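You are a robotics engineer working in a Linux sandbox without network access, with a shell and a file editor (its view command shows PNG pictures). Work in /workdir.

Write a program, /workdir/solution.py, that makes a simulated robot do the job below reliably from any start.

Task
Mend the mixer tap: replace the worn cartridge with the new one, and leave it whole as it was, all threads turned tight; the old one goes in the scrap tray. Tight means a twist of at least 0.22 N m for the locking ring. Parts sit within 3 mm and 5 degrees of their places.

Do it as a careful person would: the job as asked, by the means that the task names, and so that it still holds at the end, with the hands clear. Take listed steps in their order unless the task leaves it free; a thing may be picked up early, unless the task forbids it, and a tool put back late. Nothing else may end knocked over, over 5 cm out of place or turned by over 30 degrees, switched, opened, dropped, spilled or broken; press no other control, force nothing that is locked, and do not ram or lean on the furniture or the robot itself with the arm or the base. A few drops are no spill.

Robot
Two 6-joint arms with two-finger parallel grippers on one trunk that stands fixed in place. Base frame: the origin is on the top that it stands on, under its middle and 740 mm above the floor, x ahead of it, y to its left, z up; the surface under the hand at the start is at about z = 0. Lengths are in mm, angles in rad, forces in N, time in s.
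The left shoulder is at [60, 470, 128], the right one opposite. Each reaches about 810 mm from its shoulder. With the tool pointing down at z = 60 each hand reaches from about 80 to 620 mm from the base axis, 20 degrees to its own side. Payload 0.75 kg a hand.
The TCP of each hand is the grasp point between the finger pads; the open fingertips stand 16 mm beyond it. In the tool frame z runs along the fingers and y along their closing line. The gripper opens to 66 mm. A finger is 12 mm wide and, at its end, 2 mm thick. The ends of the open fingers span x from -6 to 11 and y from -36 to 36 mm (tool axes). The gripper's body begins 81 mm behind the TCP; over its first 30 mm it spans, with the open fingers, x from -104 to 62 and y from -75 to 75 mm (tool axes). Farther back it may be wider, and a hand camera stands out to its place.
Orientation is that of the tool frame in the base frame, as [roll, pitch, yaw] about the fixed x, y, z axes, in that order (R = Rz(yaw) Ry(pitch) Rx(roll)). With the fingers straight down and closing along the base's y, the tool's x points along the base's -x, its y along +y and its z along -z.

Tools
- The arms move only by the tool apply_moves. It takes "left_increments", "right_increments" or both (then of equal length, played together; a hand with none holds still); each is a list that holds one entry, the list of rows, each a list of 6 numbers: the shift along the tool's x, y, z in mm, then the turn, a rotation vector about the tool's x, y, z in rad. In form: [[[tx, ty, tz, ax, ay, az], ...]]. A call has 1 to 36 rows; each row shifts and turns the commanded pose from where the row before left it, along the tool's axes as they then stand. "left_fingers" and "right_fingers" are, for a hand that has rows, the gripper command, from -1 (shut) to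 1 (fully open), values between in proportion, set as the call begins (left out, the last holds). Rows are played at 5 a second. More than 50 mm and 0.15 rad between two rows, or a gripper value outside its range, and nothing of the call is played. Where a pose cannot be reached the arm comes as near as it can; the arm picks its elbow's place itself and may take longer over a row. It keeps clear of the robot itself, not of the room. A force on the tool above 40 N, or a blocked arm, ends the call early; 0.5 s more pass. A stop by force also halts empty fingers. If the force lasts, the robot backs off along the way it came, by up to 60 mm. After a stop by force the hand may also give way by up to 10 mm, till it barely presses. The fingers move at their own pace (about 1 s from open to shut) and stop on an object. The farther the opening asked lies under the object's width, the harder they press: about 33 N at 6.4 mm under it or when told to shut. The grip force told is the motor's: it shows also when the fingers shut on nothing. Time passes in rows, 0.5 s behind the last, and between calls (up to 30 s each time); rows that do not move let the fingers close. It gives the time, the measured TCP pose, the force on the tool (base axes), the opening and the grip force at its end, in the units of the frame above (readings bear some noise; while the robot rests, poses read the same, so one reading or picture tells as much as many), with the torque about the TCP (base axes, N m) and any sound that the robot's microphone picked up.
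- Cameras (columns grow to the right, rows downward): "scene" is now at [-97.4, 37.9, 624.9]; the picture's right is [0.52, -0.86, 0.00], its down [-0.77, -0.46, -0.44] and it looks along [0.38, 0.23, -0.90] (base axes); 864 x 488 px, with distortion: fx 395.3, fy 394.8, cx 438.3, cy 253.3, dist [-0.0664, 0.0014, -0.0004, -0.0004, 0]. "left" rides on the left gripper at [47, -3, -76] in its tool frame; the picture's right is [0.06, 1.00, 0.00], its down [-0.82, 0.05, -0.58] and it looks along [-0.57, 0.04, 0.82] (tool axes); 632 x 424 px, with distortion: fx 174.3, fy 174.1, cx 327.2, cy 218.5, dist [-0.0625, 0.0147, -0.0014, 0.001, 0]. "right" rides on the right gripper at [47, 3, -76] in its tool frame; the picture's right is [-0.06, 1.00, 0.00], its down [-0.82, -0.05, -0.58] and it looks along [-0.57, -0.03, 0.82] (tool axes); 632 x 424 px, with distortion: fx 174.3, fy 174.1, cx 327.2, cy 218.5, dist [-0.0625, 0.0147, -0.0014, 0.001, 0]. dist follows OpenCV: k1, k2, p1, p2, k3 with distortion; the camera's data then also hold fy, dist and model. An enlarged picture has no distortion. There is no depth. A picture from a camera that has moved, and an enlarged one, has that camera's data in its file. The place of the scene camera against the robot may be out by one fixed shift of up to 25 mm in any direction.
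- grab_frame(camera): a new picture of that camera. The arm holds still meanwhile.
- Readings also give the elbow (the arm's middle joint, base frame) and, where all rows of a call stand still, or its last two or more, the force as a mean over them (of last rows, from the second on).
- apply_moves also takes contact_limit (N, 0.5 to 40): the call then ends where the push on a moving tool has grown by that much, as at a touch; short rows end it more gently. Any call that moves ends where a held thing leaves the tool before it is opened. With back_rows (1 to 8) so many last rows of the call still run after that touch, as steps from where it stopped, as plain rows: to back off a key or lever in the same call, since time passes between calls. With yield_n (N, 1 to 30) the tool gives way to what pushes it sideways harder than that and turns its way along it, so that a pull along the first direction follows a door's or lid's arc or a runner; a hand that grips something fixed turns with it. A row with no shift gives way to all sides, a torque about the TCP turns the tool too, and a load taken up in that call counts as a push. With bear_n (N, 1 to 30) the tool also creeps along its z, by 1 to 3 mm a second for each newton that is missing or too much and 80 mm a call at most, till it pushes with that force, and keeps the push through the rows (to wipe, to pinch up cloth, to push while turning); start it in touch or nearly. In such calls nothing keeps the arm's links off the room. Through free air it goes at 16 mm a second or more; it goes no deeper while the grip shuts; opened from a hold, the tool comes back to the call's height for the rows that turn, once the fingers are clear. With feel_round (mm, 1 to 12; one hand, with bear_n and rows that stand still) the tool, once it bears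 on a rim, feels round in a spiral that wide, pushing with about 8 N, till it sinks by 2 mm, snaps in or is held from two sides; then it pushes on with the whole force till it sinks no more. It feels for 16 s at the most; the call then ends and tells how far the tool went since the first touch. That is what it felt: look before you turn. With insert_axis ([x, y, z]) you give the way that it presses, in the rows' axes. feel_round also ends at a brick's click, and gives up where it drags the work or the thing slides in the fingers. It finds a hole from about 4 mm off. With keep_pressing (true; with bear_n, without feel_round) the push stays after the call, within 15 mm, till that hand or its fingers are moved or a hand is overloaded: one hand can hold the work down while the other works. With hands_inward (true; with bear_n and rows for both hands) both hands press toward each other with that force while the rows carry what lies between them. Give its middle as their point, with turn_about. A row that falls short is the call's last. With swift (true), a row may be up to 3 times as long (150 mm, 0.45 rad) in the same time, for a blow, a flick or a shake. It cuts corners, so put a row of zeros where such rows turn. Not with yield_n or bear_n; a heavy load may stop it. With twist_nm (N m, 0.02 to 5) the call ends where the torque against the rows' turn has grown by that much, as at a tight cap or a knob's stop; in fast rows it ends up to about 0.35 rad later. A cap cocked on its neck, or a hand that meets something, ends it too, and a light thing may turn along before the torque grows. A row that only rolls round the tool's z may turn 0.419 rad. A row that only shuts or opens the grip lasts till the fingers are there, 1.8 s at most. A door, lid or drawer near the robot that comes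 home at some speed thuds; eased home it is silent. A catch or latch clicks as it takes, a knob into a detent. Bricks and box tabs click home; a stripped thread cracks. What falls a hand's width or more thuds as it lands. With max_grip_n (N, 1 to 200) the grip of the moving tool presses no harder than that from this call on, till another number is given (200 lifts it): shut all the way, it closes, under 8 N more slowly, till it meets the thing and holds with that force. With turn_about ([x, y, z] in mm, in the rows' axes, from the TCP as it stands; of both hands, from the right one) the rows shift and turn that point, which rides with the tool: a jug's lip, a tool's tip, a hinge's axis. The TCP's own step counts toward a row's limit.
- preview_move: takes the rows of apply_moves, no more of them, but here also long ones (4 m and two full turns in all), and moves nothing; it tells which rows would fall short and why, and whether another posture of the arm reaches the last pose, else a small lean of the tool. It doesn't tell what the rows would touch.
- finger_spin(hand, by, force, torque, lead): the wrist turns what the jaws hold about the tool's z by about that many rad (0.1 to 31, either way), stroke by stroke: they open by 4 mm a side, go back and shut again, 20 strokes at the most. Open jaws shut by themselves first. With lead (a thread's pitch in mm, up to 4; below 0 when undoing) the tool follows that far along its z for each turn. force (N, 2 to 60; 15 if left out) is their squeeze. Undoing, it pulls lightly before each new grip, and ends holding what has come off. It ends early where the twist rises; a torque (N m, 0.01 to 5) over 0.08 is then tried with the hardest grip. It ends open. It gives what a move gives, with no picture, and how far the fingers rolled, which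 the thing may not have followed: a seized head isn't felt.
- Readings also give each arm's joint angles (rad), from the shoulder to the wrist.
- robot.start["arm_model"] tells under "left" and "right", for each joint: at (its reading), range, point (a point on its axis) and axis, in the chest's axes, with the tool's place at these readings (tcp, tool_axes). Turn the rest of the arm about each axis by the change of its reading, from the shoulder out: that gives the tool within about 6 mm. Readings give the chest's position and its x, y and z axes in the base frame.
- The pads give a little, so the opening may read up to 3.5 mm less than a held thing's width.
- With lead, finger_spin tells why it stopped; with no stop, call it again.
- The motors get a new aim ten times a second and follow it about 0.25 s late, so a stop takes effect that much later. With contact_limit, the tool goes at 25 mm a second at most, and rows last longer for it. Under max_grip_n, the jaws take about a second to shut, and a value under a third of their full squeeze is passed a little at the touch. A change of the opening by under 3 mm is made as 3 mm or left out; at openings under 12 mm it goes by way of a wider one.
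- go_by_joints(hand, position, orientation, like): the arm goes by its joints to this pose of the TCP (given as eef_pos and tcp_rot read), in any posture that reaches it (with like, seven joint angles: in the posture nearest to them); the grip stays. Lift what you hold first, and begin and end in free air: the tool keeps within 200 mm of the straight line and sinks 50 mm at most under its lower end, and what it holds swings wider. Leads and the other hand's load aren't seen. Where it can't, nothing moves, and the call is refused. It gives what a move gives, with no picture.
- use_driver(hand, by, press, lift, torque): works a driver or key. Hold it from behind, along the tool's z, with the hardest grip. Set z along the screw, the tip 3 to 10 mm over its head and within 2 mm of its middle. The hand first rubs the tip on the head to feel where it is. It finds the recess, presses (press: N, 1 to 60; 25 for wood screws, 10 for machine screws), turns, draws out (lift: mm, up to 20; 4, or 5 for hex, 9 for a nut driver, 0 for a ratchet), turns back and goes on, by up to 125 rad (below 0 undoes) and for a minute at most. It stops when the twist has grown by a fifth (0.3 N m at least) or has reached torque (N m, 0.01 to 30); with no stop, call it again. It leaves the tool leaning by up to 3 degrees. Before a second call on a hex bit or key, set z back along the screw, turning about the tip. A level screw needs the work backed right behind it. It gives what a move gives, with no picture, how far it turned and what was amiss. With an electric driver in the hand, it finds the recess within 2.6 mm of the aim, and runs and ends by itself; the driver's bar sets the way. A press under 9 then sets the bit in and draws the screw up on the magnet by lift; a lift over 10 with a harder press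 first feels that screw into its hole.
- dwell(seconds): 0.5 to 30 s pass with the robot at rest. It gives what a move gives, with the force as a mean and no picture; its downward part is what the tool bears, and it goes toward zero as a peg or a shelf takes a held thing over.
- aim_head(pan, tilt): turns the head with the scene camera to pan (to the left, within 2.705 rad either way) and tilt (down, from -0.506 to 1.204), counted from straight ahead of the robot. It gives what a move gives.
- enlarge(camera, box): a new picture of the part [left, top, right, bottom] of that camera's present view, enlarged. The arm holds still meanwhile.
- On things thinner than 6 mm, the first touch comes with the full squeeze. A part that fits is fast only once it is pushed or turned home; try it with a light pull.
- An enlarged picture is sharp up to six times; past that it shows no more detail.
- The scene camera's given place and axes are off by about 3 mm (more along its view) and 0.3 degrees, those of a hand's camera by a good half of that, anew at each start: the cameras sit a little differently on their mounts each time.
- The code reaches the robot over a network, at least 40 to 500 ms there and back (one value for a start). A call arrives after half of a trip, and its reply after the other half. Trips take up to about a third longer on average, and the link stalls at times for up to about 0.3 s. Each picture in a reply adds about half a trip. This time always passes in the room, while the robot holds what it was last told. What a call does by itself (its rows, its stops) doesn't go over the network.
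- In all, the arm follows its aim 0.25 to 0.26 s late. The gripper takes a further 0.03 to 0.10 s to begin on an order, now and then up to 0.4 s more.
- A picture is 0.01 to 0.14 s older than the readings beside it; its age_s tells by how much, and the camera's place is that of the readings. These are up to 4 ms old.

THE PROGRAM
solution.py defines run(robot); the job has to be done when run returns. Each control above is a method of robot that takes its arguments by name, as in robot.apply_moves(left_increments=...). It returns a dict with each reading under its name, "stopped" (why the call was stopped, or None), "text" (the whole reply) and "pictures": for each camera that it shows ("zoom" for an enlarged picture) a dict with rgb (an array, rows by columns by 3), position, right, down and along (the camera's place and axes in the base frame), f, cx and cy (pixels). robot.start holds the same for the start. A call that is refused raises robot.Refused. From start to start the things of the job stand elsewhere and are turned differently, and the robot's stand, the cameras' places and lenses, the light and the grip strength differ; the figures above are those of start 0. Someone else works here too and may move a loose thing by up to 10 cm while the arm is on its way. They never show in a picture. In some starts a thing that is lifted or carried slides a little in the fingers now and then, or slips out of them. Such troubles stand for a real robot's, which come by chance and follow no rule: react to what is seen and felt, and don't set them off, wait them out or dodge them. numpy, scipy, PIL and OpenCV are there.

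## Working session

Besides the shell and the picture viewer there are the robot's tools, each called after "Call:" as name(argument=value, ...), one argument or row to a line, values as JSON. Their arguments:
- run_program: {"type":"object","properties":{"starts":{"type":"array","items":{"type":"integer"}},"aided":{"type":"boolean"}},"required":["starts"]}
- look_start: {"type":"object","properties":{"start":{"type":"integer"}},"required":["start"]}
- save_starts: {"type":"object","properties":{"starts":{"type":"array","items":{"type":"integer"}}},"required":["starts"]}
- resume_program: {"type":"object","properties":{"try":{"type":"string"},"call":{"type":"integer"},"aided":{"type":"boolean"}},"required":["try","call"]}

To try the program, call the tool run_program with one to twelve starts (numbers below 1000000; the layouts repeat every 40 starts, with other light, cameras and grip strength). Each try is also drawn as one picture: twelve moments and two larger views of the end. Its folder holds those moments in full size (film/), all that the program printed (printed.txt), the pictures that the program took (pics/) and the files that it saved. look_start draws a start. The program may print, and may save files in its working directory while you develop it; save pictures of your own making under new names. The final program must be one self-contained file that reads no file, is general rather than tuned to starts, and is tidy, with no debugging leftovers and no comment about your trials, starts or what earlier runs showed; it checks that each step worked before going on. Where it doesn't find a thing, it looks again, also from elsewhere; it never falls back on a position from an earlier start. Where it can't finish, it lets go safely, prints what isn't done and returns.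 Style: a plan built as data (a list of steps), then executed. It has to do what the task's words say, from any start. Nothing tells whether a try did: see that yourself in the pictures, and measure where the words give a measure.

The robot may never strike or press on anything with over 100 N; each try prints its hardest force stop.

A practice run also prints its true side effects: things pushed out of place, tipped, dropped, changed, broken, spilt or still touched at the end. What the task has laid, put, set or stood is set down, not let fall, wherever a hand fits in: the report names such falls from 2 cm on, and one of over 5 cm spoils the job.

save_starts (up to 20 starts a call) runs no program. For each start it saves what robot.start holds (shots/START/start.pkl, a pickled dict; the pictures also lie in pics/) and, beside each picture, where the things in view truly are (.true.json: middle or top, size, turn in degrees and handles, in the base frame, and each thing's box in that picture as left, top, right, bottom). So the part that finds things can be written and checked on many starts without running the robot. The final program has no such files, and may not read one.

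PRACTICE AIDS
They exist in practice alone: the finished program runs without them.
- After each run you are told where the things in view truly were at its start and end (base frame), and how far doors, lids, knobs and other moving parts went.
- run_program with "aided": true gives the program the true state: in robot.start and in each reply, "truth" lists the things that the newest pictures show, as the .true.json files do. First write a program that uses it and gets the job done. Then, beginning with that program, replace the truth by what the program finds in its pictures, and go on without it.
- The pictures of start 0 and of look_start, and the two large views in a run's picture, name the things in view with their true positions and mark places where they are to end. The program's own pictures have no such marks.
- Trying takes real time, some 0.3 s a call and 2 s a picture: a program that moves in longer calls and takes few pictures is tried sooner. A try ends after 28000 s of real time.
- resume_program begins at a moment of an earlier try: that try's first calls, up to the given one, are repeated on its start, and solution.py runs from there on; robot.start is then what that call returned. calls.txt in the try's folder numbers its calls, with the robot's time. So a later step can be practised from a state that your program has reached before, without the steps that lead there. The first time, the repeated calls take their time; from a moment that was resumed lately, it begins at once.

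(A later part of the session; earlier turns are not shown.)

```bash
cd /workdir && ls && wc -l src/* && cat build.sh && cat src/10_head* src/20_poses* src/30_hand*
```

```text
an1.py
an10.py
an11.py
an12.py
an13.py
an14.py
an15.py
an16.py
an17.py
an18.py
an19.py
an2.py
an20.py
an21.py
an22.py
an3.py
an4.py
an5.py
an6.py
an7.py
an8.py
an9.py
ba.py
ba2.py
base.py
build.sh
dev.py
dev_exp.py
dev_tail.py
dev_truth.py
ed.py
exp.py
g1.py
g2.py
g3.py
g4.py
lg.py
lib.py
model1.py
montage.py
off.py
pics
plot.py
rec.py
runs
sh1.py
shots
solution.py
src
src_v1
start0
survey.py
v
   18 src/10_head.py
   77 src/20_poses.py
  347 src/30_hand.py
  181 src/40_view.py
   80 src/50_models.py
  133 src/55_calib.py
   79 src/57_parts.py
  169 src/58_match.py
   70 src/60_table.py
  445 src/70_job.py
   39 src/80_plan.py
 1638 total
#!/bin/bash
# build.sh [extra files...]: solution.py = src + extras
cd /workdir; cat src/[1-8]*.py "$@" > solution.py; python3 -m py_compile solution.py && rm -rf __pycache__; wc -l solution.py
"""Replace the worn cartridge of a mixer tap.

Lengths are in mm, angles in rad, forces in N. Poses are 4 x 4 matrices in the base frame.
The frame of a part has its origin in the middle of its foot and z up along its axis.
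"""
import copy

import cv2
import numpy as np
from scipy.ndimage import gaussian_filter, gaussian_filter1d, map_coordinates
from scipy.spatial import cKDTree
from scipy.spatial.transform import Rotation


class Trouble(Exception):
    """A step cannot go on as planned."""


# ---------------------------------------------------------------- poses

def rotation(vector):
    return cv2.Rodrigues(np.array(vector, float))[0]


def rotation_vector(matrix):
    return cv2.Rodrigues(np.ascontiguousarray(matrix[:3, :3]))[0].ravel()


def frame(position, axes=np.eye(3)):
    pose = np.eye(4)
    pose[:3, :3], pose[:3, 3] = axes, position
    return pose


def upright(position, yaw=0.0):
    return frame(position, rotation([0, 0, yaw]))


def pointing_down(position, yaw):
    """Tool pose with the fingers straight down and the hand camera on the side of yaw."""
    return upright(position, yaw) @ np.diag([1.0, -1.0, -1.0, 1.0])


def raised(pose, height):
    return frame([0, 0, height]) @ pose


def at_height(pose, height):
    return raised(pose, height - pose[2, 3])


def backed(tool, distance):
    """A tool pose drawn back along the fingers."""
    return tool @ frame([0, 0, -distance])


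def around(point, reach):
    """Points on a level circle."""
    angles = np.linspace(0, 2 * np.pi, 12, endpoint=False)
    return np.asarray(point) + reach * np.column_stack([np.cos(angles), np.sin(angles), 0 * angles])


def inverse(pose):
    return frame(-pose[:3, :3].T @ pose[:3, 3], pose[:3, :3].T)


def placed(pose, points):
    return np.asarray(points, float) @ pose[:3, :3].T + pose[:3, 3]


def each_placed(poses, points):
    return points @ poses[:, :3, :3].swapaxes(1, 2) + poses[:, None, :3, 3]


def difference(goal, pose):
    """Shift and turn, in base axes, that lead from pose to goal."""
    return np.r_[goal[:3, 3] - pose[:3, 3], rotation_vector(goal[:3, :3] @ pose[:3, :3].T)]


def yaw_of(pose):
    return np.arctan2(pose[1, 0], pose[0, 0])


def wrapped(angle, period=2 * np.pi):
    return (angle + period / 2) % period - period / 2


def length(vectors):
    return np.linalg.norm(vectors, axis=-1)


def unit(vectors):
    return vectors / np.maximum(length(vectors), 1e-9)[..., None]


# ---------------------------------------------------------------- arms

JOINTS = [0, 1, 3, 4, 5, 6]
STIFFNESS = np.array([90.0, 200, 220, 20, 37, 10])     # of the joints, in N m per rad
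FINGERTIP = 16.0
CAMERA_PLACE = {"left": [46.4, -2.8, -75.9], "right": [46.4, 2.8, -75.9]}
POST = np.zeros(2)


class Chain:
    """Kinematics of one arm."""

    def __init__(self, model, chest):
        self.rest = np.array(model["at"])[JOINTS]
        self.points = np.array(model["point"])[JOINTS] + chest
        self.axes = unit(np.array(model["axis"])[JOINTS])
        self.low, self.high = np.array(model["range"])[JOINTS].T
        left, _, right = np.linalg.svd(np.array(model["tool_axes"]).T)
        self.tool = frame(np.array(model["tcp"]) + chest, left @ right)
        self.shoulder = self.points[0, :2]

    def corrected(self, offsets, lift):
        """The same arm with its joints beyond their readings by offsets, and standing higher by lift."""
        chain = copy.copy(self)
        chain.rest, chain.points, chain.tool = self.rest - offsets, self.points + [0, 0, lift], raised(self.tool, lift)
        return chain

    def forward(self, angles, with_jacobian=False):
        pose, axes, points = np.eye(4), [], []
        for axis, point, angle in zip(self.axes, self.points, angles - self.rest):
            axes.append(pose[:3, :3] @ axis)
            points.append(placed(pose, point))
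            turn = rotation(axis * angle)
            pose = pose @ frame(point - turn @ point, turn)
        pose = pose @ self.tool
        if not with_jacobian:
            return pose
        return pose, np.hstack([np.cross(axes, pose[:3, 3] - points), axes]).T

    def solve(self, goal, angles=None):
        """Joint angles for a pose, near the given ones or elbow up; None if there are none."""
        fresh = angles is None
        if fresh:
            x, y = goal[:2, 3] - self.shoulder
            angles = np.array([np.arctan2(y, x) * self.axes[0, 2], 0, 1.6, 0, 1.54, 0])
            angles[5] = wrapped(yaw_of(goal) - yaw_of(self.forward(angles)))
        for _ in range(40):
            pose, jacobian = self.forward(angles, True)
            error = difference(goal, pose)
            if length(error[:3]) < 0.01 and length(error[3:]) < 1e-4:
                return np.r_[angles[:5], wrapped(angles[5])] if fresh else angles
            step = np.linalg.lstsq(jacobian, error, rcond=None)[0]
            angles = angles + step / max(1.0, np.abs(step).max() / 0.3)
        return None

    def allows(self, angles, margin=0.02):
        return angles is not None and bool(np.all((angles > self.low + margin) & (angles < self.high - margin)))


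class Eye:
    """One of the robot's cameras."""

    def __init__(self, robot, side):
        self.robot, self.side = robot, side
        self.wood = None                # the table top's colour in this camera

    def look(self, points=None):
        """A new picture; enlarged around the points if there are any."""
        if points is None:
            view = self.view_of(self.robot.grab_frame(camera=self.side)["pictures"][self.side])
            self.wood = view.table_colour() if self.wood is None else self.wood
        else:
            if self.wood is None:
                self.look()
            box = View(self.robot.start["pictures"][self.side], self.camera).box_round(points)
            view = self.view_of(self.robot.enlarge(camera=self.side, box=box)["pictures"]["zoom"])
        view.colours = Colours(view.rgb, self.wood)
        return view


class Head(Eye):
    """The scene camera."""

    def __init__(self, robot):
        super().__init__(robot, "scene")
        self.shift = np.zeros(3)        # of its true place from the stated one
        self.stated = stated_pose(robot.start["pictures"]["scene"])

    @property
    def camera(self):
        return frame(self.shift) @ self.stated

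    def view_of(self, picture):
        self.stated = stated_pose(picture)
        return View(picture, self.camera)

    def aim(self, pan, tilt):
        self.robot.aim_head(pan=pan, tilt=tilt)
        return self.look()


class Hand(Eye):
    """One arm with its gripper and camera. It corrects for the joints' zero errors and friction."""

    def __init__(self, robot, side):
        super().__init__(robot, side)
        self.chain = Chain(robot.start["arm_model"][side], np.array(robot.start["chest position"]))
        self.true = self.chain          # where the readings really put the tool
        self.bias = np.zeros(6)         # learnt part of the lead that the command needs
        self._read(robot.start)
        self.command = self.reading
        camera = stated_pose(robot.start["pictures"][side])
        self.stated_mount = frame(CAMERA_PLACE[side], self.reading[:3, :3].T @ camera[:3, :3])
        self.stated_error = frame(camera[:3, 3] - placed(self.reading, CAMERA_PLACE[side]))
        self.mount = self.stated_mount  # the camera in the tool frame
        self.home = self.reading
        self.part = self.held = None    # what it carries, and its pose in the tool frame

    # -- state

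    def _read(self, reply):
        roll, pitch, yaw = reply[self.side + "_tcp_rot"]
        axes = rotation([0, 0, yaw]) @ rotation([0, pitch, 0]) @ rotation([roll, 0, 0])
        self.reading = frame(reply[self.side + "_eef_pos"], axes)
        angles = np.array(reply[self.side + "_joint angles"])[JOINTS]
        exact = self.chain.solve(self.reading, angles)
        self.angles = angles if exact is None else exact
        self.force = np.array(reply.get(self.side + "_mean force", reply[self.side + "_force"]))
        self.twist = float(np.array(reply[self.side + "_torque"]) @ axes[:, 2])
        self.width = reply[self.side + "_gripper_width"]
        self.stopped = reply.get("stopped")
        self.heard = "".join(line for line in reply.get("text", "").splitlines() if line.startswith("heard:"))

    @property
    def tool(self):
        return self.true.forward(self.angles)

    def reaches(self, goal, margin=0.04):
        return self.chain.allows(self.true.solve(goal), margin)

    def yaw_for(self, place, wrist):
        """The yaw that the tool has over a place when its last joint stands at wrist."""
        x, y = np.asarray(place)[:2] - self.chain.shoulder
        return np.arctan2(y, x) + np.pi + wrist + (self.chain.rest - self.true.rest)[5]

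    # -- pictures

    @property
    def camera(self):
        return self.tool @ self.mount

    def view_of(self, picture):
        angles = self.chain.solve(inverse(self.stated_error) @ stated_pose(picture) @ inverse(self.stated_mount), self.angles)
        view = View(picture, None)
        view.angles = self.angles if angles is None else angles
        view.pose = self.true.forward(view.angles) @ self.mount
        view.covered = finger_mask(view, self)
        return view

    def level_by(self, seen):
        """Correct the zero errors of the wrist by a thing on the table that was seen at this pose."""
        tool, jacobian = self.true.forward(self.angles, True)
        offsets = np.linalg.solve(jacobian[3:5, 3:5], np.cross(seen[:3, 2], [0, 0, 1])[:2])
        turned = self.true.corrected(np.r_[0, 0, 0, offsets, 0], 0)
        seen = turned.forward(self.angles) @ inverse(tool) @ seen
        self.true = turned.corrected(np.zeros(6), -seen[2, 3])
        return at_height(seen, 0)

    # -- moves

    def _rows(self, commands):
        rows, last = [], self.command
        for command in commands:
            step = inverse(last) @ command
            turn = rotation_vector(step)
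            parts = int(max(length(step[:3, 3]) / 49, length(turn) / 0.148)) + 1
            for part in range(parts):
                shift = rotation(-turn * part / parts) @ step[:3, 3] / parts
                rows.append(np.r_[shift, turn / parts].tolist())
            last = command
        return rows

    def _play(self, rows, **options):
        for first in range(0, len(rows), 36):
            batch = rows[first:first + 36]
            self._read(self.robot.apply_moves(**{self.side + "_increments": [batch]}, **options))
            if self.stopped:
                self.command = self.reading
                return False
            for row in batch:
                self.command = self.command @ frame(row[:3], rotation(row[3:]))
        return True

    def _lead(self, directions, angles):
        """How far the command must run ahead of joints that move in these directions."""
        load = 0.035 * (length(self.chain.forward(angles)[:2, 3] - self.chain.shoulder) - 250)
        friction = np.array([2.5, 11.5 + load, 8, 2, 3.5, 2.5])
        return self.bias + (directions * friction - [0, 6.5 + load, 0, 0, 0, 0]) / 1000

    def _commands(self, path):
        steps = np.diff([self.angles, *path], axis=0)
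        return [self.chain.forward(angles + self._lead(np.tanh(step / 0.002), angles))
                for angles, step in zip(path, steps)]

    def follow(self, path):
        """Go through a list of joint angles. False if the move was stopped."""
        before = path[-2] if len(path) > 1 else self.angles
        if not self._play(self._rows(self._commands(path))):
            return False
        self._learn(np.where(np.abs(path[-1] - before) > 0.004, np.sign(path[-1] - before), 0), 0.4)
        return True

    def _lag(self):
        aim = self.chain.solve(self.command, self.angles)
        return self._lead(np.zeros(6), self.angles) if aim is None else aim - self.angles

    def _learn(self, directions, gain):
        surprise = np.clip(self._lag() - self._lead(directions, self.angles), -0.01, 0.01)
        self.bias = self.bias + gain * np.abs(directions) * surprise

    def _posture(self, pose, wrist):
        """Joint angles for a pose on the way; far out the tool leans as much as it has to."""
        outward = unit(np.r_[pose[:2, 3] - self.chain.shoulder, 0])
        for lean in np.arange(0, 0.6, 0.03):
            angles = self.true.solve(frame(pose[:3, 3], rotation(np.cross(outward, [0, 0, lean])) @ pose[:3, :3]))
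            if angles is not None and self.chain.allows(np.r_[angles[:5], 0], 0.05):
                return np.r_[angles[:5], wrist]
        raise Trouble("the %s arm cannot reach there" % self.side)

    def line(self, goal, step):
        """Joint angles along the straight way to a nearby pose."""
        start, angles, path = self.tool, self.angles, []
        change = difference(goal, start)
        count = int(max(length(change[:3]) / step, length(change[3:]) / 0.12)) + 1
        for share in np.arange(1, count + 1) / count:
            pose = frame(start[:3, 3] + share * change[:3], rotation(share * change[3:]) @ start[:3, :3])
            angles = self.true.solve(pose, angles)
            if angles is None:
                raise Trouble("the %s arm cannot reach there" % self.side)
            path.append(angles)
        return path

    def move(self, goal, step=15):
        return self.follow(self.line(goal, step))

    def route(self, goal, height, berth):
        """Joint angles for going up to height, across round the camera post, and down to the goal."""
        start, final = self.tool, self.true.solve(goal)
        if not self.chain.allows(final):
            final = self._posture(goal, np.clip(wrapped(yaw_of(goal) - self.yaw_for(goal[:2, 3], 0)), -3, 3))
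        here, there = start[:2, 3], goal[:2, 3]
        first, last = max(height, start[2, 3]), max(height, goal[2, 3])
        path = [self._posture(at_height(start, z), self.angles[5]) for z in spaced(start[2, 3], first, 30)]
        count = int(max(length(there - here) / 30, abs(last - first) / 30, abs(final[5] - self.angles[5]) / 0.135)) + 1
        for share in np.arange(0, count + 1) / count:
            place = here + (there - here) * share
            for centre, room in ((POST, berth), (self.chain.shoulder, 220)):
                ends = min(length(here - centre) + 450 * share, length(there - centre) + 450 * (1 - share), room)
                place = centre + unit(place - centre) * max(length(place - centre), ends)
            pose = frame(np.r_[place, first + (last - first) * share], goal[:3, :3])
            path.append(self._posture(pose, self.angles[5] + (final[5] - self.angles[5]) * share))
        path += [self._posture(at_height(goal, z), final[5]) for z in [last, *spaced(last, goal[2, 3], 25)][:-1]]
        return path + [final]

    def travel(self, goal, height):
        for berth in (170, 230):
            path = self.route(goal, height, berth)
            if min(length(self.chain.forward(angles)[:2, 3] - POST) for angles in path) > 200:
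                break
            rows = self._rows(self._commands(path)[1::len(path) // 30 + 1])[:36]
            if "every row is in reach" in self.robot.preview_move(**{self.side + "_increments": [rows]})["text"]:
                break
        if not self.follow(path):
            raise Trouble("the %s arm was stopped on its way (%s)" % (self.side, self.stopped))

    def nudge(self, change, learn=True):
        """Ask the joints for one small change, each from the edge of its friction."""
        directions = np.sign(change) * (np.abs(change) > np.array([0.8, 1.2, 1.2, 1.2, 1.2, 3]) / 1000)
        lag, lead, before = self._lag(), self._lead(directions, self.angles), self.angles
        lead = np.where((directions == 0) | (directions * (lag - lead) > 0), lag, lead)
        free = self._play(self._rows([self.chain.forward(before + np.abs(directions) * change + lead)]))
        if free and learn:
            self._learn(directions * ((self.angles - before) * directions > 0.0015), 0.6)
        return free

    def settle(self, goal, across=0.5, along=1.5, tries=8):
        """Bring the fingertips, or the foot of what they carry, exactly to a nearby pose of the tool.

        The wrist, which moves more finely than the arm, takes up the last of the error.
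        """
        tip = frame([0, 0, 8] if self.part is None else self.held[:3, 3])
        for _ in range(tries):
            pose, jacobian = self.true.forward(self.angles, True)
            jacobian[:3] += np.cross(jacobian[3:].T, pose[:3, :3] @ tip[:3, 3]).T
            error = difference(goal @ tip, pose @ tip)
            level = abs(error[2]) < along
            if level and length(error[:2]) < across and length(error[3:]) < 0.015:
                break
            change = np.r_[0, 0, 0, np.linalg.solve(jacobian[[0, 1, 5], 3:], error[[0, 1, 5]])]
            if not level or length((error - jacobian @ change)[3:]) > 0.012:
                change = np.linalg.solve(jacobian, error)
            if not self.nudge(change):
                raise Trouble("the %s hand met something" % self.side)

    def lower(self, goal, step=2.5, push=7.0, slanting=False):
        """Go down to a pose in small steps, straight or along the fingers. True if the tool met that push before it got there."""
        free_force = 6.0
        for _ in range(int(max(0, self.tool[2, 3] - goal[2, 3]) / step) + 12):
            pose, jacobian = self.true.forward(self.angles, True)
            error = difference(goal, pose)
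            if error[2] > -0.7:
                return False
            slant = goal[:2, 2] / goal[2, 2] if slanting else 0
            error[:2] += slant * (max(error[2], -step) - error[2])
            error[2] = max(error[2], -step)
            if not self.nudge(np.linalg.solve(jacobian, error), learn=self.force[2] < free_force + 3):
                return True
            if self.force[2] > free_force + push:
                return True
        return True

    def _leaning(self, force):
        """The command under which the tool pushes straight down with this force."""
        change = -force * self.true.forward(self.angles, True)[1][2] * [0, 1, 1, 0, 0, 0] / STIFFNESS / 1000
        return self.chain.forward(self.angles + change + self._lead(np.sign(change), self.angles))

    def press(self, force):
        """Push down; below zero pull up; with zero stop pushing."""
        return self._play(self._rows([self._leaning(force)]))

    def roll(self, angle, force=None, advance=0.0, pace=0.3, **options):
        """Turn about the tool's axis (clockwise from above), pushing with a force and going along the axis."""
        count = int(abs(angle) / pace) + 1
        rows = [] if force is None else self._rows([self._leaning(force)])
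        return self._play(rows + [[0, 0, advance / count, 0, 0, angle / count]] * count, **options)

    def fingers(self, opening):
        self._play([[0.0] * 6], **{self.side + "_fingers": float(np.clip(opening / 33 - 1, -1, 1))})
        return self.width


def spaced(start, end, step):
    """Even steps from start, which is left out, to end."""
    count = int(np.ceil(abs(end - start) / step - 0.01))
    return list(np.linspace(start, end, count + 1)[1:])
```

```bash
cd /workdir && cat src/70_job* src/80_plan*
```

```text
# ---------------------------------------------------------------- the job

TRAVEL = 232.0                      # height of the tool between places
PITCH = 2.0                         # of the ring's thread
THREAD = 6 * np.pi                  # the turn from the start of the thread to its seat
STROKE = 2.7                        # the last joint turns this far to either side on the ring
TIGHT = 0.48                        # N m as read: 0.22, the wrist's own friction and a margin
HEAD_AIMS = [(0.1, 1.12), (0.6, 1.0), (-0.5, 1.0)]


class Job:
    def __init__(self, robot):
        self.head = Head(robot)
        self.hands = [Hand(robot, side) for side in ("left", "right")]
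        self.hand = None            # the one that works at the tap
        self.tap = self.table = self.tray = None
        self.places = {}            # where the parts that are off the tap were last seen

    def seat(self, part):
        return raised(self.tap, part.seat)

    # -- looking

    def spot(self, eye, part, near, reach):
        """The pose of a part that stands within reach of a place, as one camera sees it from where it is; or None."""
        rough = eye is not self.hand
        whole = eye.look() if reach > 150 else eye.look(part.bounds(near, reach))
        for guess in Match(whole, part).candidates(near, reach, 3):
            pose = Match(eye.look(part.bounds(guess, 25)), part).standing(guess, 8, 24 if rough else 9, 0.05 if rough else 0.01)
            if pose is not None:
                return pose
        return None

    def on_tap(self, part):
        """The pose of a part on the tap, seen from the hand above it, in the frame of its seat; or None."""
        seat = self.seat(part)
        pose = Match(self.hand.look(part.bounds(seat, 14)), part).standing(raised(seat, 3), 3, 9)
        return None if pose is None else inverse(seat) @ pose

    def check_hold(self, hand):
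        """Measure how the part lies in the fingers now."""
        part = hand.part
        for margin in (12, 30):
            pose = Match(hand.look(part.bounds(hand.tool @ hand.held, margin)), part).in_fingers(hand.tool, hand.held)
            if pose is not None:
                hand.held = inverse(hand.tool) @ pose
                return True
        return False

    def find_tray(self, eye):
        tray = find_tray(eye.look())
        self.tray = self.tray if tray is None else tray
        return tray is not None

    def lookouts(self, hand, part):
        """Poses of the hand from which a part may be seen, each with a place and a reach to search."""
        if part in self.places:
            near = self.places[part]
            for grip in list(self.grips(hand, part, near))[:1]:
                yield backed(grip, TRAVEL - 20 - grip[2, 3]), near, 125
        seen = self.spot(self.head, part, upright(self.tap[:3, 3]), 450)
        places = [pose[:3, 3] for pose in (seen, self.places.get(part)) if pose is not None]
        for place in places + [self.tap[:3, 3], *around(self.tap[:3, 3], 200)[::2]]:
            for wrist in (0, 2.1, -2.1):
                tool = pointing_down([*place[:2], TRAVEL], hand.yaw_for(place, wrist))
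                if hand.reaches(raised(tool, -60)) and clearance(tool, 66, self.table.fixed) > 10:
                    yield tool, upright([*place[:2], 0]), 220

    def search(self, hand, part):
        for tool, near, reach in self.lookouts(hand, part):
            hand.travel(tool, TRAVEL)
            pose = self.spot(hand, part, at_height(near, 0), reach)
            if pose is not None:
                self.places[part] = pose if hand is self.hand else hand.level_by(pose)
                return
        raise Trouble("the %s is not to be found" % part.name)

    # -- choosing

    def obstacles(self, but):
        loose = [balls_at(pose, part.balls) for part, pose in self.places.items() if part is not but]
        return np.vstack([self.table.fixed, *loose])

    def grips(self, hand, part, pose):
        """The tool poses in which the hand can take a part from the table, the best first."""
        obstacles, found = self.obstacles(part), []
        obstacles = obstacles[length(obstacles[:, :2] - pose[:2, 3]) < 260]
        obstacles = np.vstack([obstacles, [0, 0, -1e3, 0]])
        for tilt in part.tilts:
            for yaw in part.grip_yaws:
                grip = part.grip_at(pose, yaw, tilt)
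                gap = min(clearance(grip, part.opening, obstacles), 22,
                          10 + rod_clearance(placed(pose, [0, 0, 2 * part.radius]), -grip[:3, 2], part.radius, obstacles))
                wrist = wrapped(yaw_of(grip) - hand.yaw_for(grip[:2, 3], 0))
                if gap > 0 and abs(wrist) < 2.85:
                    found.append((gap - 25 * abs(tilt) - abs(wrist) - 6 * part.blindness(yaw), grip))
        found.sort(key=lambda option: -option[0])
        return (grip for _, grip in found if hand.reaches(grip) and hand.reaches(backed(grip, 45)))

    def parking(self, part, hands):
        """Free places on the table that these hands reach, the best first."""
        self.table.update(self.head.look())
        places = self.table.plan.points[::4, ::4].reshape(-1, 3)
        room = np.minimum(self.table.room(places), cKDTree(self.obstacles(part)[:, :2]).query(places[:, :2])[0] - 25)
        score = np.minimum(room, 95) - 0.1 * length(places - self.tap[:3, 3]) - 0.3 * np.maximum(200 - length(places[:, :2] - POST), 0)
        for hand in hands:
            distance = length(places[:, :2] - hand.chain.shoulder)
            score -= 0.2 * np.maximum(distance - 430, 0) + 1e3 * ((distance < 220) | (distance > 560) | (room < 45))
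        return (places[k] for k in np.argsort(-score)[:60] if score[k] > -500 and self.table.passable(places[k], self.tap[:3, 3]))

    def in_tray(self):
        """Places on the tray's floor, from its middle outward."""
        return placed(self.tray, sorted(([x, y, 0] for x in span(30, 15) for y in span(12, 12)), key=length))

    def stance(self, hand, places):
        """The best pose for standing the carried part at the first of these places that has room for it."""
        part, obstacles = hand.part, self.obstacles(hand.part)
        nearest = cKDTree(obstacles[:, :2])
        for place in places:
            found = []
            for wrist in np.arange(-2.4, 2.5, 0.4):
                pose = upright(place, hand.yaw_for(place, wrist) - yaw_of(inverse(hand.held)))
                tool, own = pose @ inverse(hand.held), balls_at(pose, part.balls)
                gap = min(clearance(tool, part.opening, obstacles), rod_clearance(place, [0, 0, 1], part.radius, obstacles) + 4, 40)
                if place[2] == 0:
                    gap = min(gap, (self.table.room(own) - own[:, 3]).min(), (nearest.query(own[:, :2])[0] - own[:, 3] - 25).min())
                if gap > 8 and hand.reaches(tool):
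                    found.append((gap - 2 * abs(wrist - hand.angles[5]) - abs(wrist), pose))
            if found:
                return max(found, key=lambda option: option[0])[1]
        return None

    def ring_yaw(self, wrist):
        """The tool's yaw against the tap when the last joint stands at wrist."""
        return self.hand.yaw_for(self.tap[:2, 3], wrist) - yaw_of(self.tap)

    # -- handling

    def close_on(self, hand, part):
        if abs(hand.fingers(0) - part.width) > 3:
            raise Trouble("the fingers missed the %s" % part.name)

    def let_go(self, hand, part):
        hand.fingers(part.opening)
        hand.part = None
        hand.move(part.above(hand.tool, 12), 6)

    def carry(self, hand, pose, height=TRAVEL):
        """Take the carried part to a pose, and see there how it lies in the fingers."""
        hand.travel(pose @ inverse(hand.held), height)
        if hand.width < 4:
            raise Trouble("the %s slipped out" % hand.part.name)
        return self.check_hold(hand)

    def set_down(self, hand, pose):
        part = hand.part
        self.carry(hand, raised(pose, 30))
        hand.move(raised(pose, 12) @ inverse(hand.held), 6)
        hand.settle(raised(pose, 10) @ inverse(hand.held), 1.5, 3)
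        if not hand.lower(raised(pose, -12) @ inverse(hand.held), 2) or (hand.tool @ hand.held)[2, 3] > pose[2, 3] + 8:
            raise Trouble("the %s did not come down on its foot" % part.name)
        hand.press(0)
        self.places[part] = upright([*(hand.tool @ hand.held)[:2, 3], pose[2, 3]], yaw_of(hand.tool @ hand.held))
        self.let_go(hand, part)

    def put_aside(self, hand, hands):
        pose = self.stance(hand, self.parking(hand.part, hands))
        if pose is None:
            raise Trouble("there is no room for the %s" % hand.part.name)
        self.set_down(hand, pose)

    def pick(self, hand, part):
        """Find a part on the table and lift it."""
        hand.fingers(part.opening)
        self.search(hand, part)
        pose = self.places[part]
        grip = next(self.grips(hand, part, pose), None)
        if grip is None:
            raise Trouble("the %s cannot be reached" % part.name)
        high = backed(grip, TRAVEL - 20 - grip[2, 3])
        hand.travel(high, 0 if length(difference(high, hand.tool)[:2]) < 20 else TRAVEL)
        hand.move(part.above(grip, 16))
        seen = Match(hand.look(part.bounds(pose, 18)), part).standing(pose, 9, 6, 0.01 if hand is self.hand else 0.03)
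        if seen is None:
            raise Trouble("the %s is no longer there" % part.name)
        grip = frame(seen[:3, 3] - pose[:3, 3]) @ grip
        if part is LEVER:
            grip = seen @ inverse(pose) @ frame(pose[:3, 3] - seen[:3, 3]) @ grip
        self.places[part] = seen
        hand.settle(part.above(grip, 10), 0.8)
        if hand.lower(grip, 4, slanting=True):
            raise Trouble("the fingers met something at the %s" % part.name)
        hand.settle(grip, along=1.2)
        self.close_on(hand, part)
        hand.part, hand.held = part, inverse(hand.tool) @ seen
        hand.move(backed(hand.tool, 8), 3)
        hand.move(backed(hand.tool, 30 if abs(grip[2, 2]) > 0.995 else 110))
        self.check_hold(hand)

    def grip_on_tap(self, part, yaws):
        """Go down over a part of the tap and shut the fingers on it. Gives the part's height over its seat."""
        hand = self.hand
        grip = part.grip_at(self.seat(part), min(yaws, key=lambda yaw: abs(wrapped(yaw - self.ring_yaw(0)))))
        hand.fingers(part.opening)
        hand.travel(part.above(grip, 10), TRAVEL)
        seen = self.on_tap(part)
        if seen is None and part in self.places:
            return None
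        rise = 0.0 if seen is None else seen[2, 3]
        grip = raised(grip, rise)
        hand.settle(part.above(grip, 6), 0.8)
        if hand.lower(grip, 4):
            raise Trouble("the fingers met something at the %s" % part.name)
        hand.settle(grip, along=1.2)
        self.close_on(hand, part)
        self.places.pop(part, None)
        return rise

    def take_new_hold(self, wrist, rise):
        """Open, swing the last joint round and take hold of the ring again."""
        hand = self.hand
        hand.press(0)
        hand.fingers(RING.opening)
        hand.roll(hand.angles[5] - wrist, pace=0.41)
        hand.settle(RING.grip_at(raised(self.seat(RING), rise), self.ring_yaw(wrist)), 1.0, 2.0)
        self.close_on(hand, RING)

    def lift_off(self, part, rise, clear):
        """Lift the part, which is loose and in the fingers, clear of the tap."""
        hand, pose = self.hand, raised(self.seat(part), rise)
        hand.part, hand.held = part, inverse(hand.tool) @ pose
        self.places[part] = at_height(pose, 0)
        if not hand.move(raised(hand.tool, clear - rise), 3) or hand.width < 4:
            raise Trouble("the %s did not come along" % part.name)
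        self.check_hold(hand)

    def bring_over(self, part, yaws, gap):
        """Fetch a part and hold it exactly above its seat. Gives the tool's pose for the seated part."""
        hand = self.hand
        if hand.part is not part:
            self.pick(hand, part)
        if part is RING:
            yaws = [self.ring_yaw(STROKE) - yaw_of(inverse(hand.held))]
        seats = [self.seat(part) @ upright([0, 0, 0], yaw) for yaw in yaws]
        seats = [seat for seat in seats if all(hand.reaches(raised(seat, z) @ inverse(hand.held)) for z in (0, gap))]
        if not seats:
            raise Trouble("the %s cannot be brought to its seat in this grip" % part.name)
        seat = min(seats, key=lambda seat: abs(hand.true.solve(seat @ inverse(hand.held))[5]))
        if not self.carry(hand, raised(seat, gap + 6)):
            raise Trouble("it cannot be seen how the %s lies in the fingers" % part.name)
        hand.settle(raised(seat, gap) @ inverse(hand.held), 0.4)
        return seat @ inverse(hand.held)

    def push(self, most):
        """Push harder and harder. True as soon as the part is heard to snap in."""
        hand = self.hand
        for force in np.arange(3, most + 1, 2):
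            free = hand.press(force)
            if "snap" in hand.heard or not free:
                break
        snapped = "snap" in hand.heard
        hand.press(0)
        return snapped

    def tighten(self, rise):
        """Turn the ring, which stands that far over its seat, down till the twist is there."""
        hand, left, steps = self.hand, rise / PITCH * 2 * np.pi, 0
        while -hand.twist < TIGHT:
            if hand.angles[5] < 0.1 - STROKE or length((hand.tool - self.tap)[:2, 3]) > 3.5:
                self.take_new_hold(STROKE, max(left, 0) * PITCH / (2 * np.pi))
            free = -hand.twist < 0.2
            turn = min(np.clip(left - 1.8, 0.15, 0.9) if free else 0.03, hand.angles[5] + STROKE)
            before = hand.angles[5]
            hand.roll(turn, 3, free * PITCH * turn / (2 * np.pi), twist_nm=0.6)
            left, steps = left - (before - hand.angles[5]), steps + 1
            if steps > 150:
                raise Trouble("the locking ring does not get tight")
        hand.press(0)

    def withdraw(self, hand):
        hand.travel(hand.home, TRAVEL + 10)

    def free_hands(self):
        """After trouble: put down what is carried, open the fingers and lift the hands."""
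        for hand in self.hands:
            if hand.part is not None and hand.width < 4:
                self.places[hand.part], hand.part = upright([*hand.tool[:2, 3], 0]), None
            if hand.part is not None:
                hand.move(backed(hand.tool, np.clip(TRAVEL - 15 - hand.tool[2, 3], 0, 60)), 4)
                self.put_aside(hand, [hand])
            if hand.tool[2, 3] < TRAVEL - 30:
                hand.press(0)
                hand.fingers(min(hand.width + 20, 66))
                hand.move(backed(hand.tool, TRAVEL - 20 - hand.tool[2, 3]), 8)
            if self.hand not in (None, hand) and length(difference(hand.home, hand.tool)[:3]) > 50:
                self.withdraw(hand)

    # -- the steps of the plan

    def find_tap(self):
        for aim in HEAD_AIMS:
            self.overview = self.head.aim(*aim)
            self.tap = find_block(self.overview)
            if self.tap is not None:
                break
        else:
            raise Trouble("the tap is not in sight")
        hub = placed(self.tap, [0, 0, HUB_TOP])
        close = self.head.look(around(hub, 70))
        mark = find_mark(close, hub, 70)
        if mark is not None:
            self.tap = at_height(mark_pose(close, mark, HUB_TOP), 0)
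        able = [hand for hand in self.hands if hand.reaches(pointing_down(hub + [0, 0, 30], hand.yaw_for(hub, 0)))]
        if not able:
            raise Trouble("neither arm reaches the tap")
        self.find_tray(self.head)
        self.hand = min(able, key=lambda hand: length((self.tap if self.tray is None else self.tray)[:2, 3] - hand.chain.shoulder))

    def calibrate(self):
        hand, calibration = self.hand, Calibration(self.hand)
        calibration.origin = self.tap
        for wrist, aside, height in [(0, 0, 255), (-2.1, 20, 236), (0, 20, 236), (2.1, 20, 236), (1, 0, 250), (-1, 10, 250)]:
            middle = calibration.tap[:3, 3]
            yaw = hand.yaw_for(middle, wrist)
            hand.travel(pointing_down(middle + rotation([0, 0, yaw]) @ [-aside / 2, aside, height], yaw), height)
            if not calibration.fingers:
                calibration.add_fingers(hand.look(finger_edges(hand.width)[0]))
            calibration.add_tap(hand.look(np.vstack([around(middle + [0, 0, BLOCK_TOP], 105), around(middle + [0, 0, HUB_TOP], 30)])))
            agreement = calibration.agreement()
            if len(agreement) >= 4 and np.median(agreement[:, 0]) > 40 and agreement[:, 1].max() < 1:
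                break
        else:
            raise Trouble("the pictures of the tap do not agree")
        self.head.shift = calibration.tap[:3, 3] - self.tap[:3, 3]
        self.overview.pose = frame(self.head.shift) @ self.overview.pose
        self.tap = calibration.tap
        self.table = Table(self.overview, self.tap)

    def find_new(self):
        pose = self.spot(self.hand, NEW, self.tap, 260)
        if pose is None:
            self.search(self.hand, NEW)
        else:
            self.places[NEW] = pose

    def pull_off(self, part, clear):
        hand = self.hand
        rise = self.grip_on_tap(part, [0, np.pi])
        if rise is None:
            return
        level = hand.tool[2, 3]
        for force in np.arange(1, 26, 1.5):
            if not hand.press(-force) or hand.tool[2, 3] > level + 2.5:
                break
        else:
            raise Trouble("the %s does not come off" % part.name)
        self.lift_off(part, rise + hand.tool[2, 3] - level, clear)

    def unscrew_ring(self):
        hand = self.hand
        rise = self.grip_on_tap(RING, [self.ring_yaw(-STROKE)])
        if rise is None:
            return
        for _ in range(8):
            turn = 2 * STROKE / 3
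            for _ in range(3):
                hand.roll(-turn, -1, -PITCH * turn / (2 * np.pi))
            rise, level = min(rise + PITCH * STROKE / np.pi, PITCH * THREAD / (2 * np.pi)), hand.tool[2, 3]
            hand.press(-3)
            hand.press(-4)
            if hand.tool[2, 3] > level + 3.5:
                return self.lift_off(RING, hand.tool[2, 3] - RING.grip - RING.seat, 60)
            self.take_new_hold(-STROKE, rise)
        raise Trouble("the locking ring does not come off")

    def put_part_aside(self, part):
        if self.hand.part is part:
            self.put_aside(self.hand, [self.hand])

    def scrap_worn(self):
        if not any(self.find_tray(self.head) or self.head.aim(*aim) is None for aim in HEAD_AIMS) and self.tray is None:
            raise Trouble("the scrap tray is not in sight")
        hand = self.hand
        if hand.part is not WORN:
            self.pick(hand, WORN)
        if self.stance(hand, self.in_tray()) is None:
            self.put_aside(hand, self.hands)
            self.withdraw(hand)
            hand = next(other for other in self.hands if other is not hand)
            Calibration(hand).add_fingers(hand.look(finger_edges(hand.width)[0]))
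            self.pick(hand, WORN)
        for _ in range(3):
            pose = self.stance(hand, self.in_tray())
            if pose is None:
                raise Trouble("the scrap tray cannot be reached")
            self.carry(hand, at_height(pose, TRAVEL - 10 - WORN.grip))
            if (self.find_tray(hand) or self.find_tray(self.head)) and length((self.tray - pose)[:2, 3]) < 60:
                break
        pose = self.stance(hand, self.in_tray())
        if pose is None:
            raise Trouble("the scrap tray cannot be reached")
        self.set_down(hand, pose)
        if hand is not self.hand:
            self.withdraw(hand)

    def fit_new(self):
        hand = self.hand
        tool = self.bring_over(NEW, [0, np.pi], 38)
        hand.lower(raised(tool, 1), 2, 10)
        self.push(11)
        if hand.tool[2, 3] > tool[2, 3] + 3:
            raise Trouble("the new cartridge does not go in")
        del self.places[NEW]
        self.let_go(hand, NEW)
        seen = self.on_tap(NEW)

    def fit_ring(self):
        hand = self.hand
        if RING in self.places:
            tool = self.bring_over(RING, None, 55)
            hand.lower(tool, 2.5, 6)
            if hand.tool[2, 3] > tool[2, 3] + 10:
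                raise Trouble("the locking ring does not go over the cartridge")
            del self.places[RING]
            hand.part, rise = None, PITCH * THREAD / (2 * np.pi)
        else:
            rise = self.grip_on_tap(RING, [self.ring_yaw(STROKE)]) - 1
        self.tighten(rise)
        self.let_go(hand, RING)
        seen = self.on_tap(RING)

    def fit_lever(self):
        hand = self.hand
        tool = self.bring_over(LEVER, [0], 30)
        hand.lower(raised(tool, 2), 2.5, 10)
        if not self.push(30):
            raise Trouble("the lever does not snap on")
        del self.places[LEVER]
        self.let_go(hand, LEVER)
        seen = self.on_tap(LEVER)

    def finish(self):
        self.withdraw(self.hand)


PLAN = [
    ("find the tap", Job.find_tap),
    ("measure the arm against the tap", Job.calibrate),
    ("find the new cartridge", Job.find_new),
    ("pull the lever off", Job.pull_off, LEVER, 34),
    ("put the lever aside", Job.put_part_aside, LEVER),
    ("unscrew the locking ring", Job.unscrew_ring),
    ("put the locking ring aside", Job.put_part_aside, RING),
    ("pull the worn cartridge out", Job.pull_off, WORN, 44),
    ("put the worn cartridge in the scrap tray", Job.scrap_worn),
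    ("put the new cartridge in", Job.fit_new),
    ("screw the locking ring tight", Job.fit_ring),
    ("push the lever on", Job.fit_lever),
    ("take the hands away", Job.finish),
]
ATTEMPTS = 3


def attempt(robot, action, *arguments):
    """Do an action. False, with the reason printed, if it ran into trouble."""
    try:
        action(*arguments)
        return True
    except (Trouble, robot.Refused) as trouble:
        print("Trouble: %s." % trouble)
        return False


def run(robot):
    job = Job(robot)
    for number, (_, step, *arguments) in enumerate(PLAN):
        for _ in range(ATTEMPTS):
            if attempt(robot, step, job, *arguments):
                break
            attempt(robot, job.free_hands)
        else:
            print("Not done: %s." % "; ".join(name for name, *_ in PLAN[number:]))
            return
    print("The tap is mended.")
```

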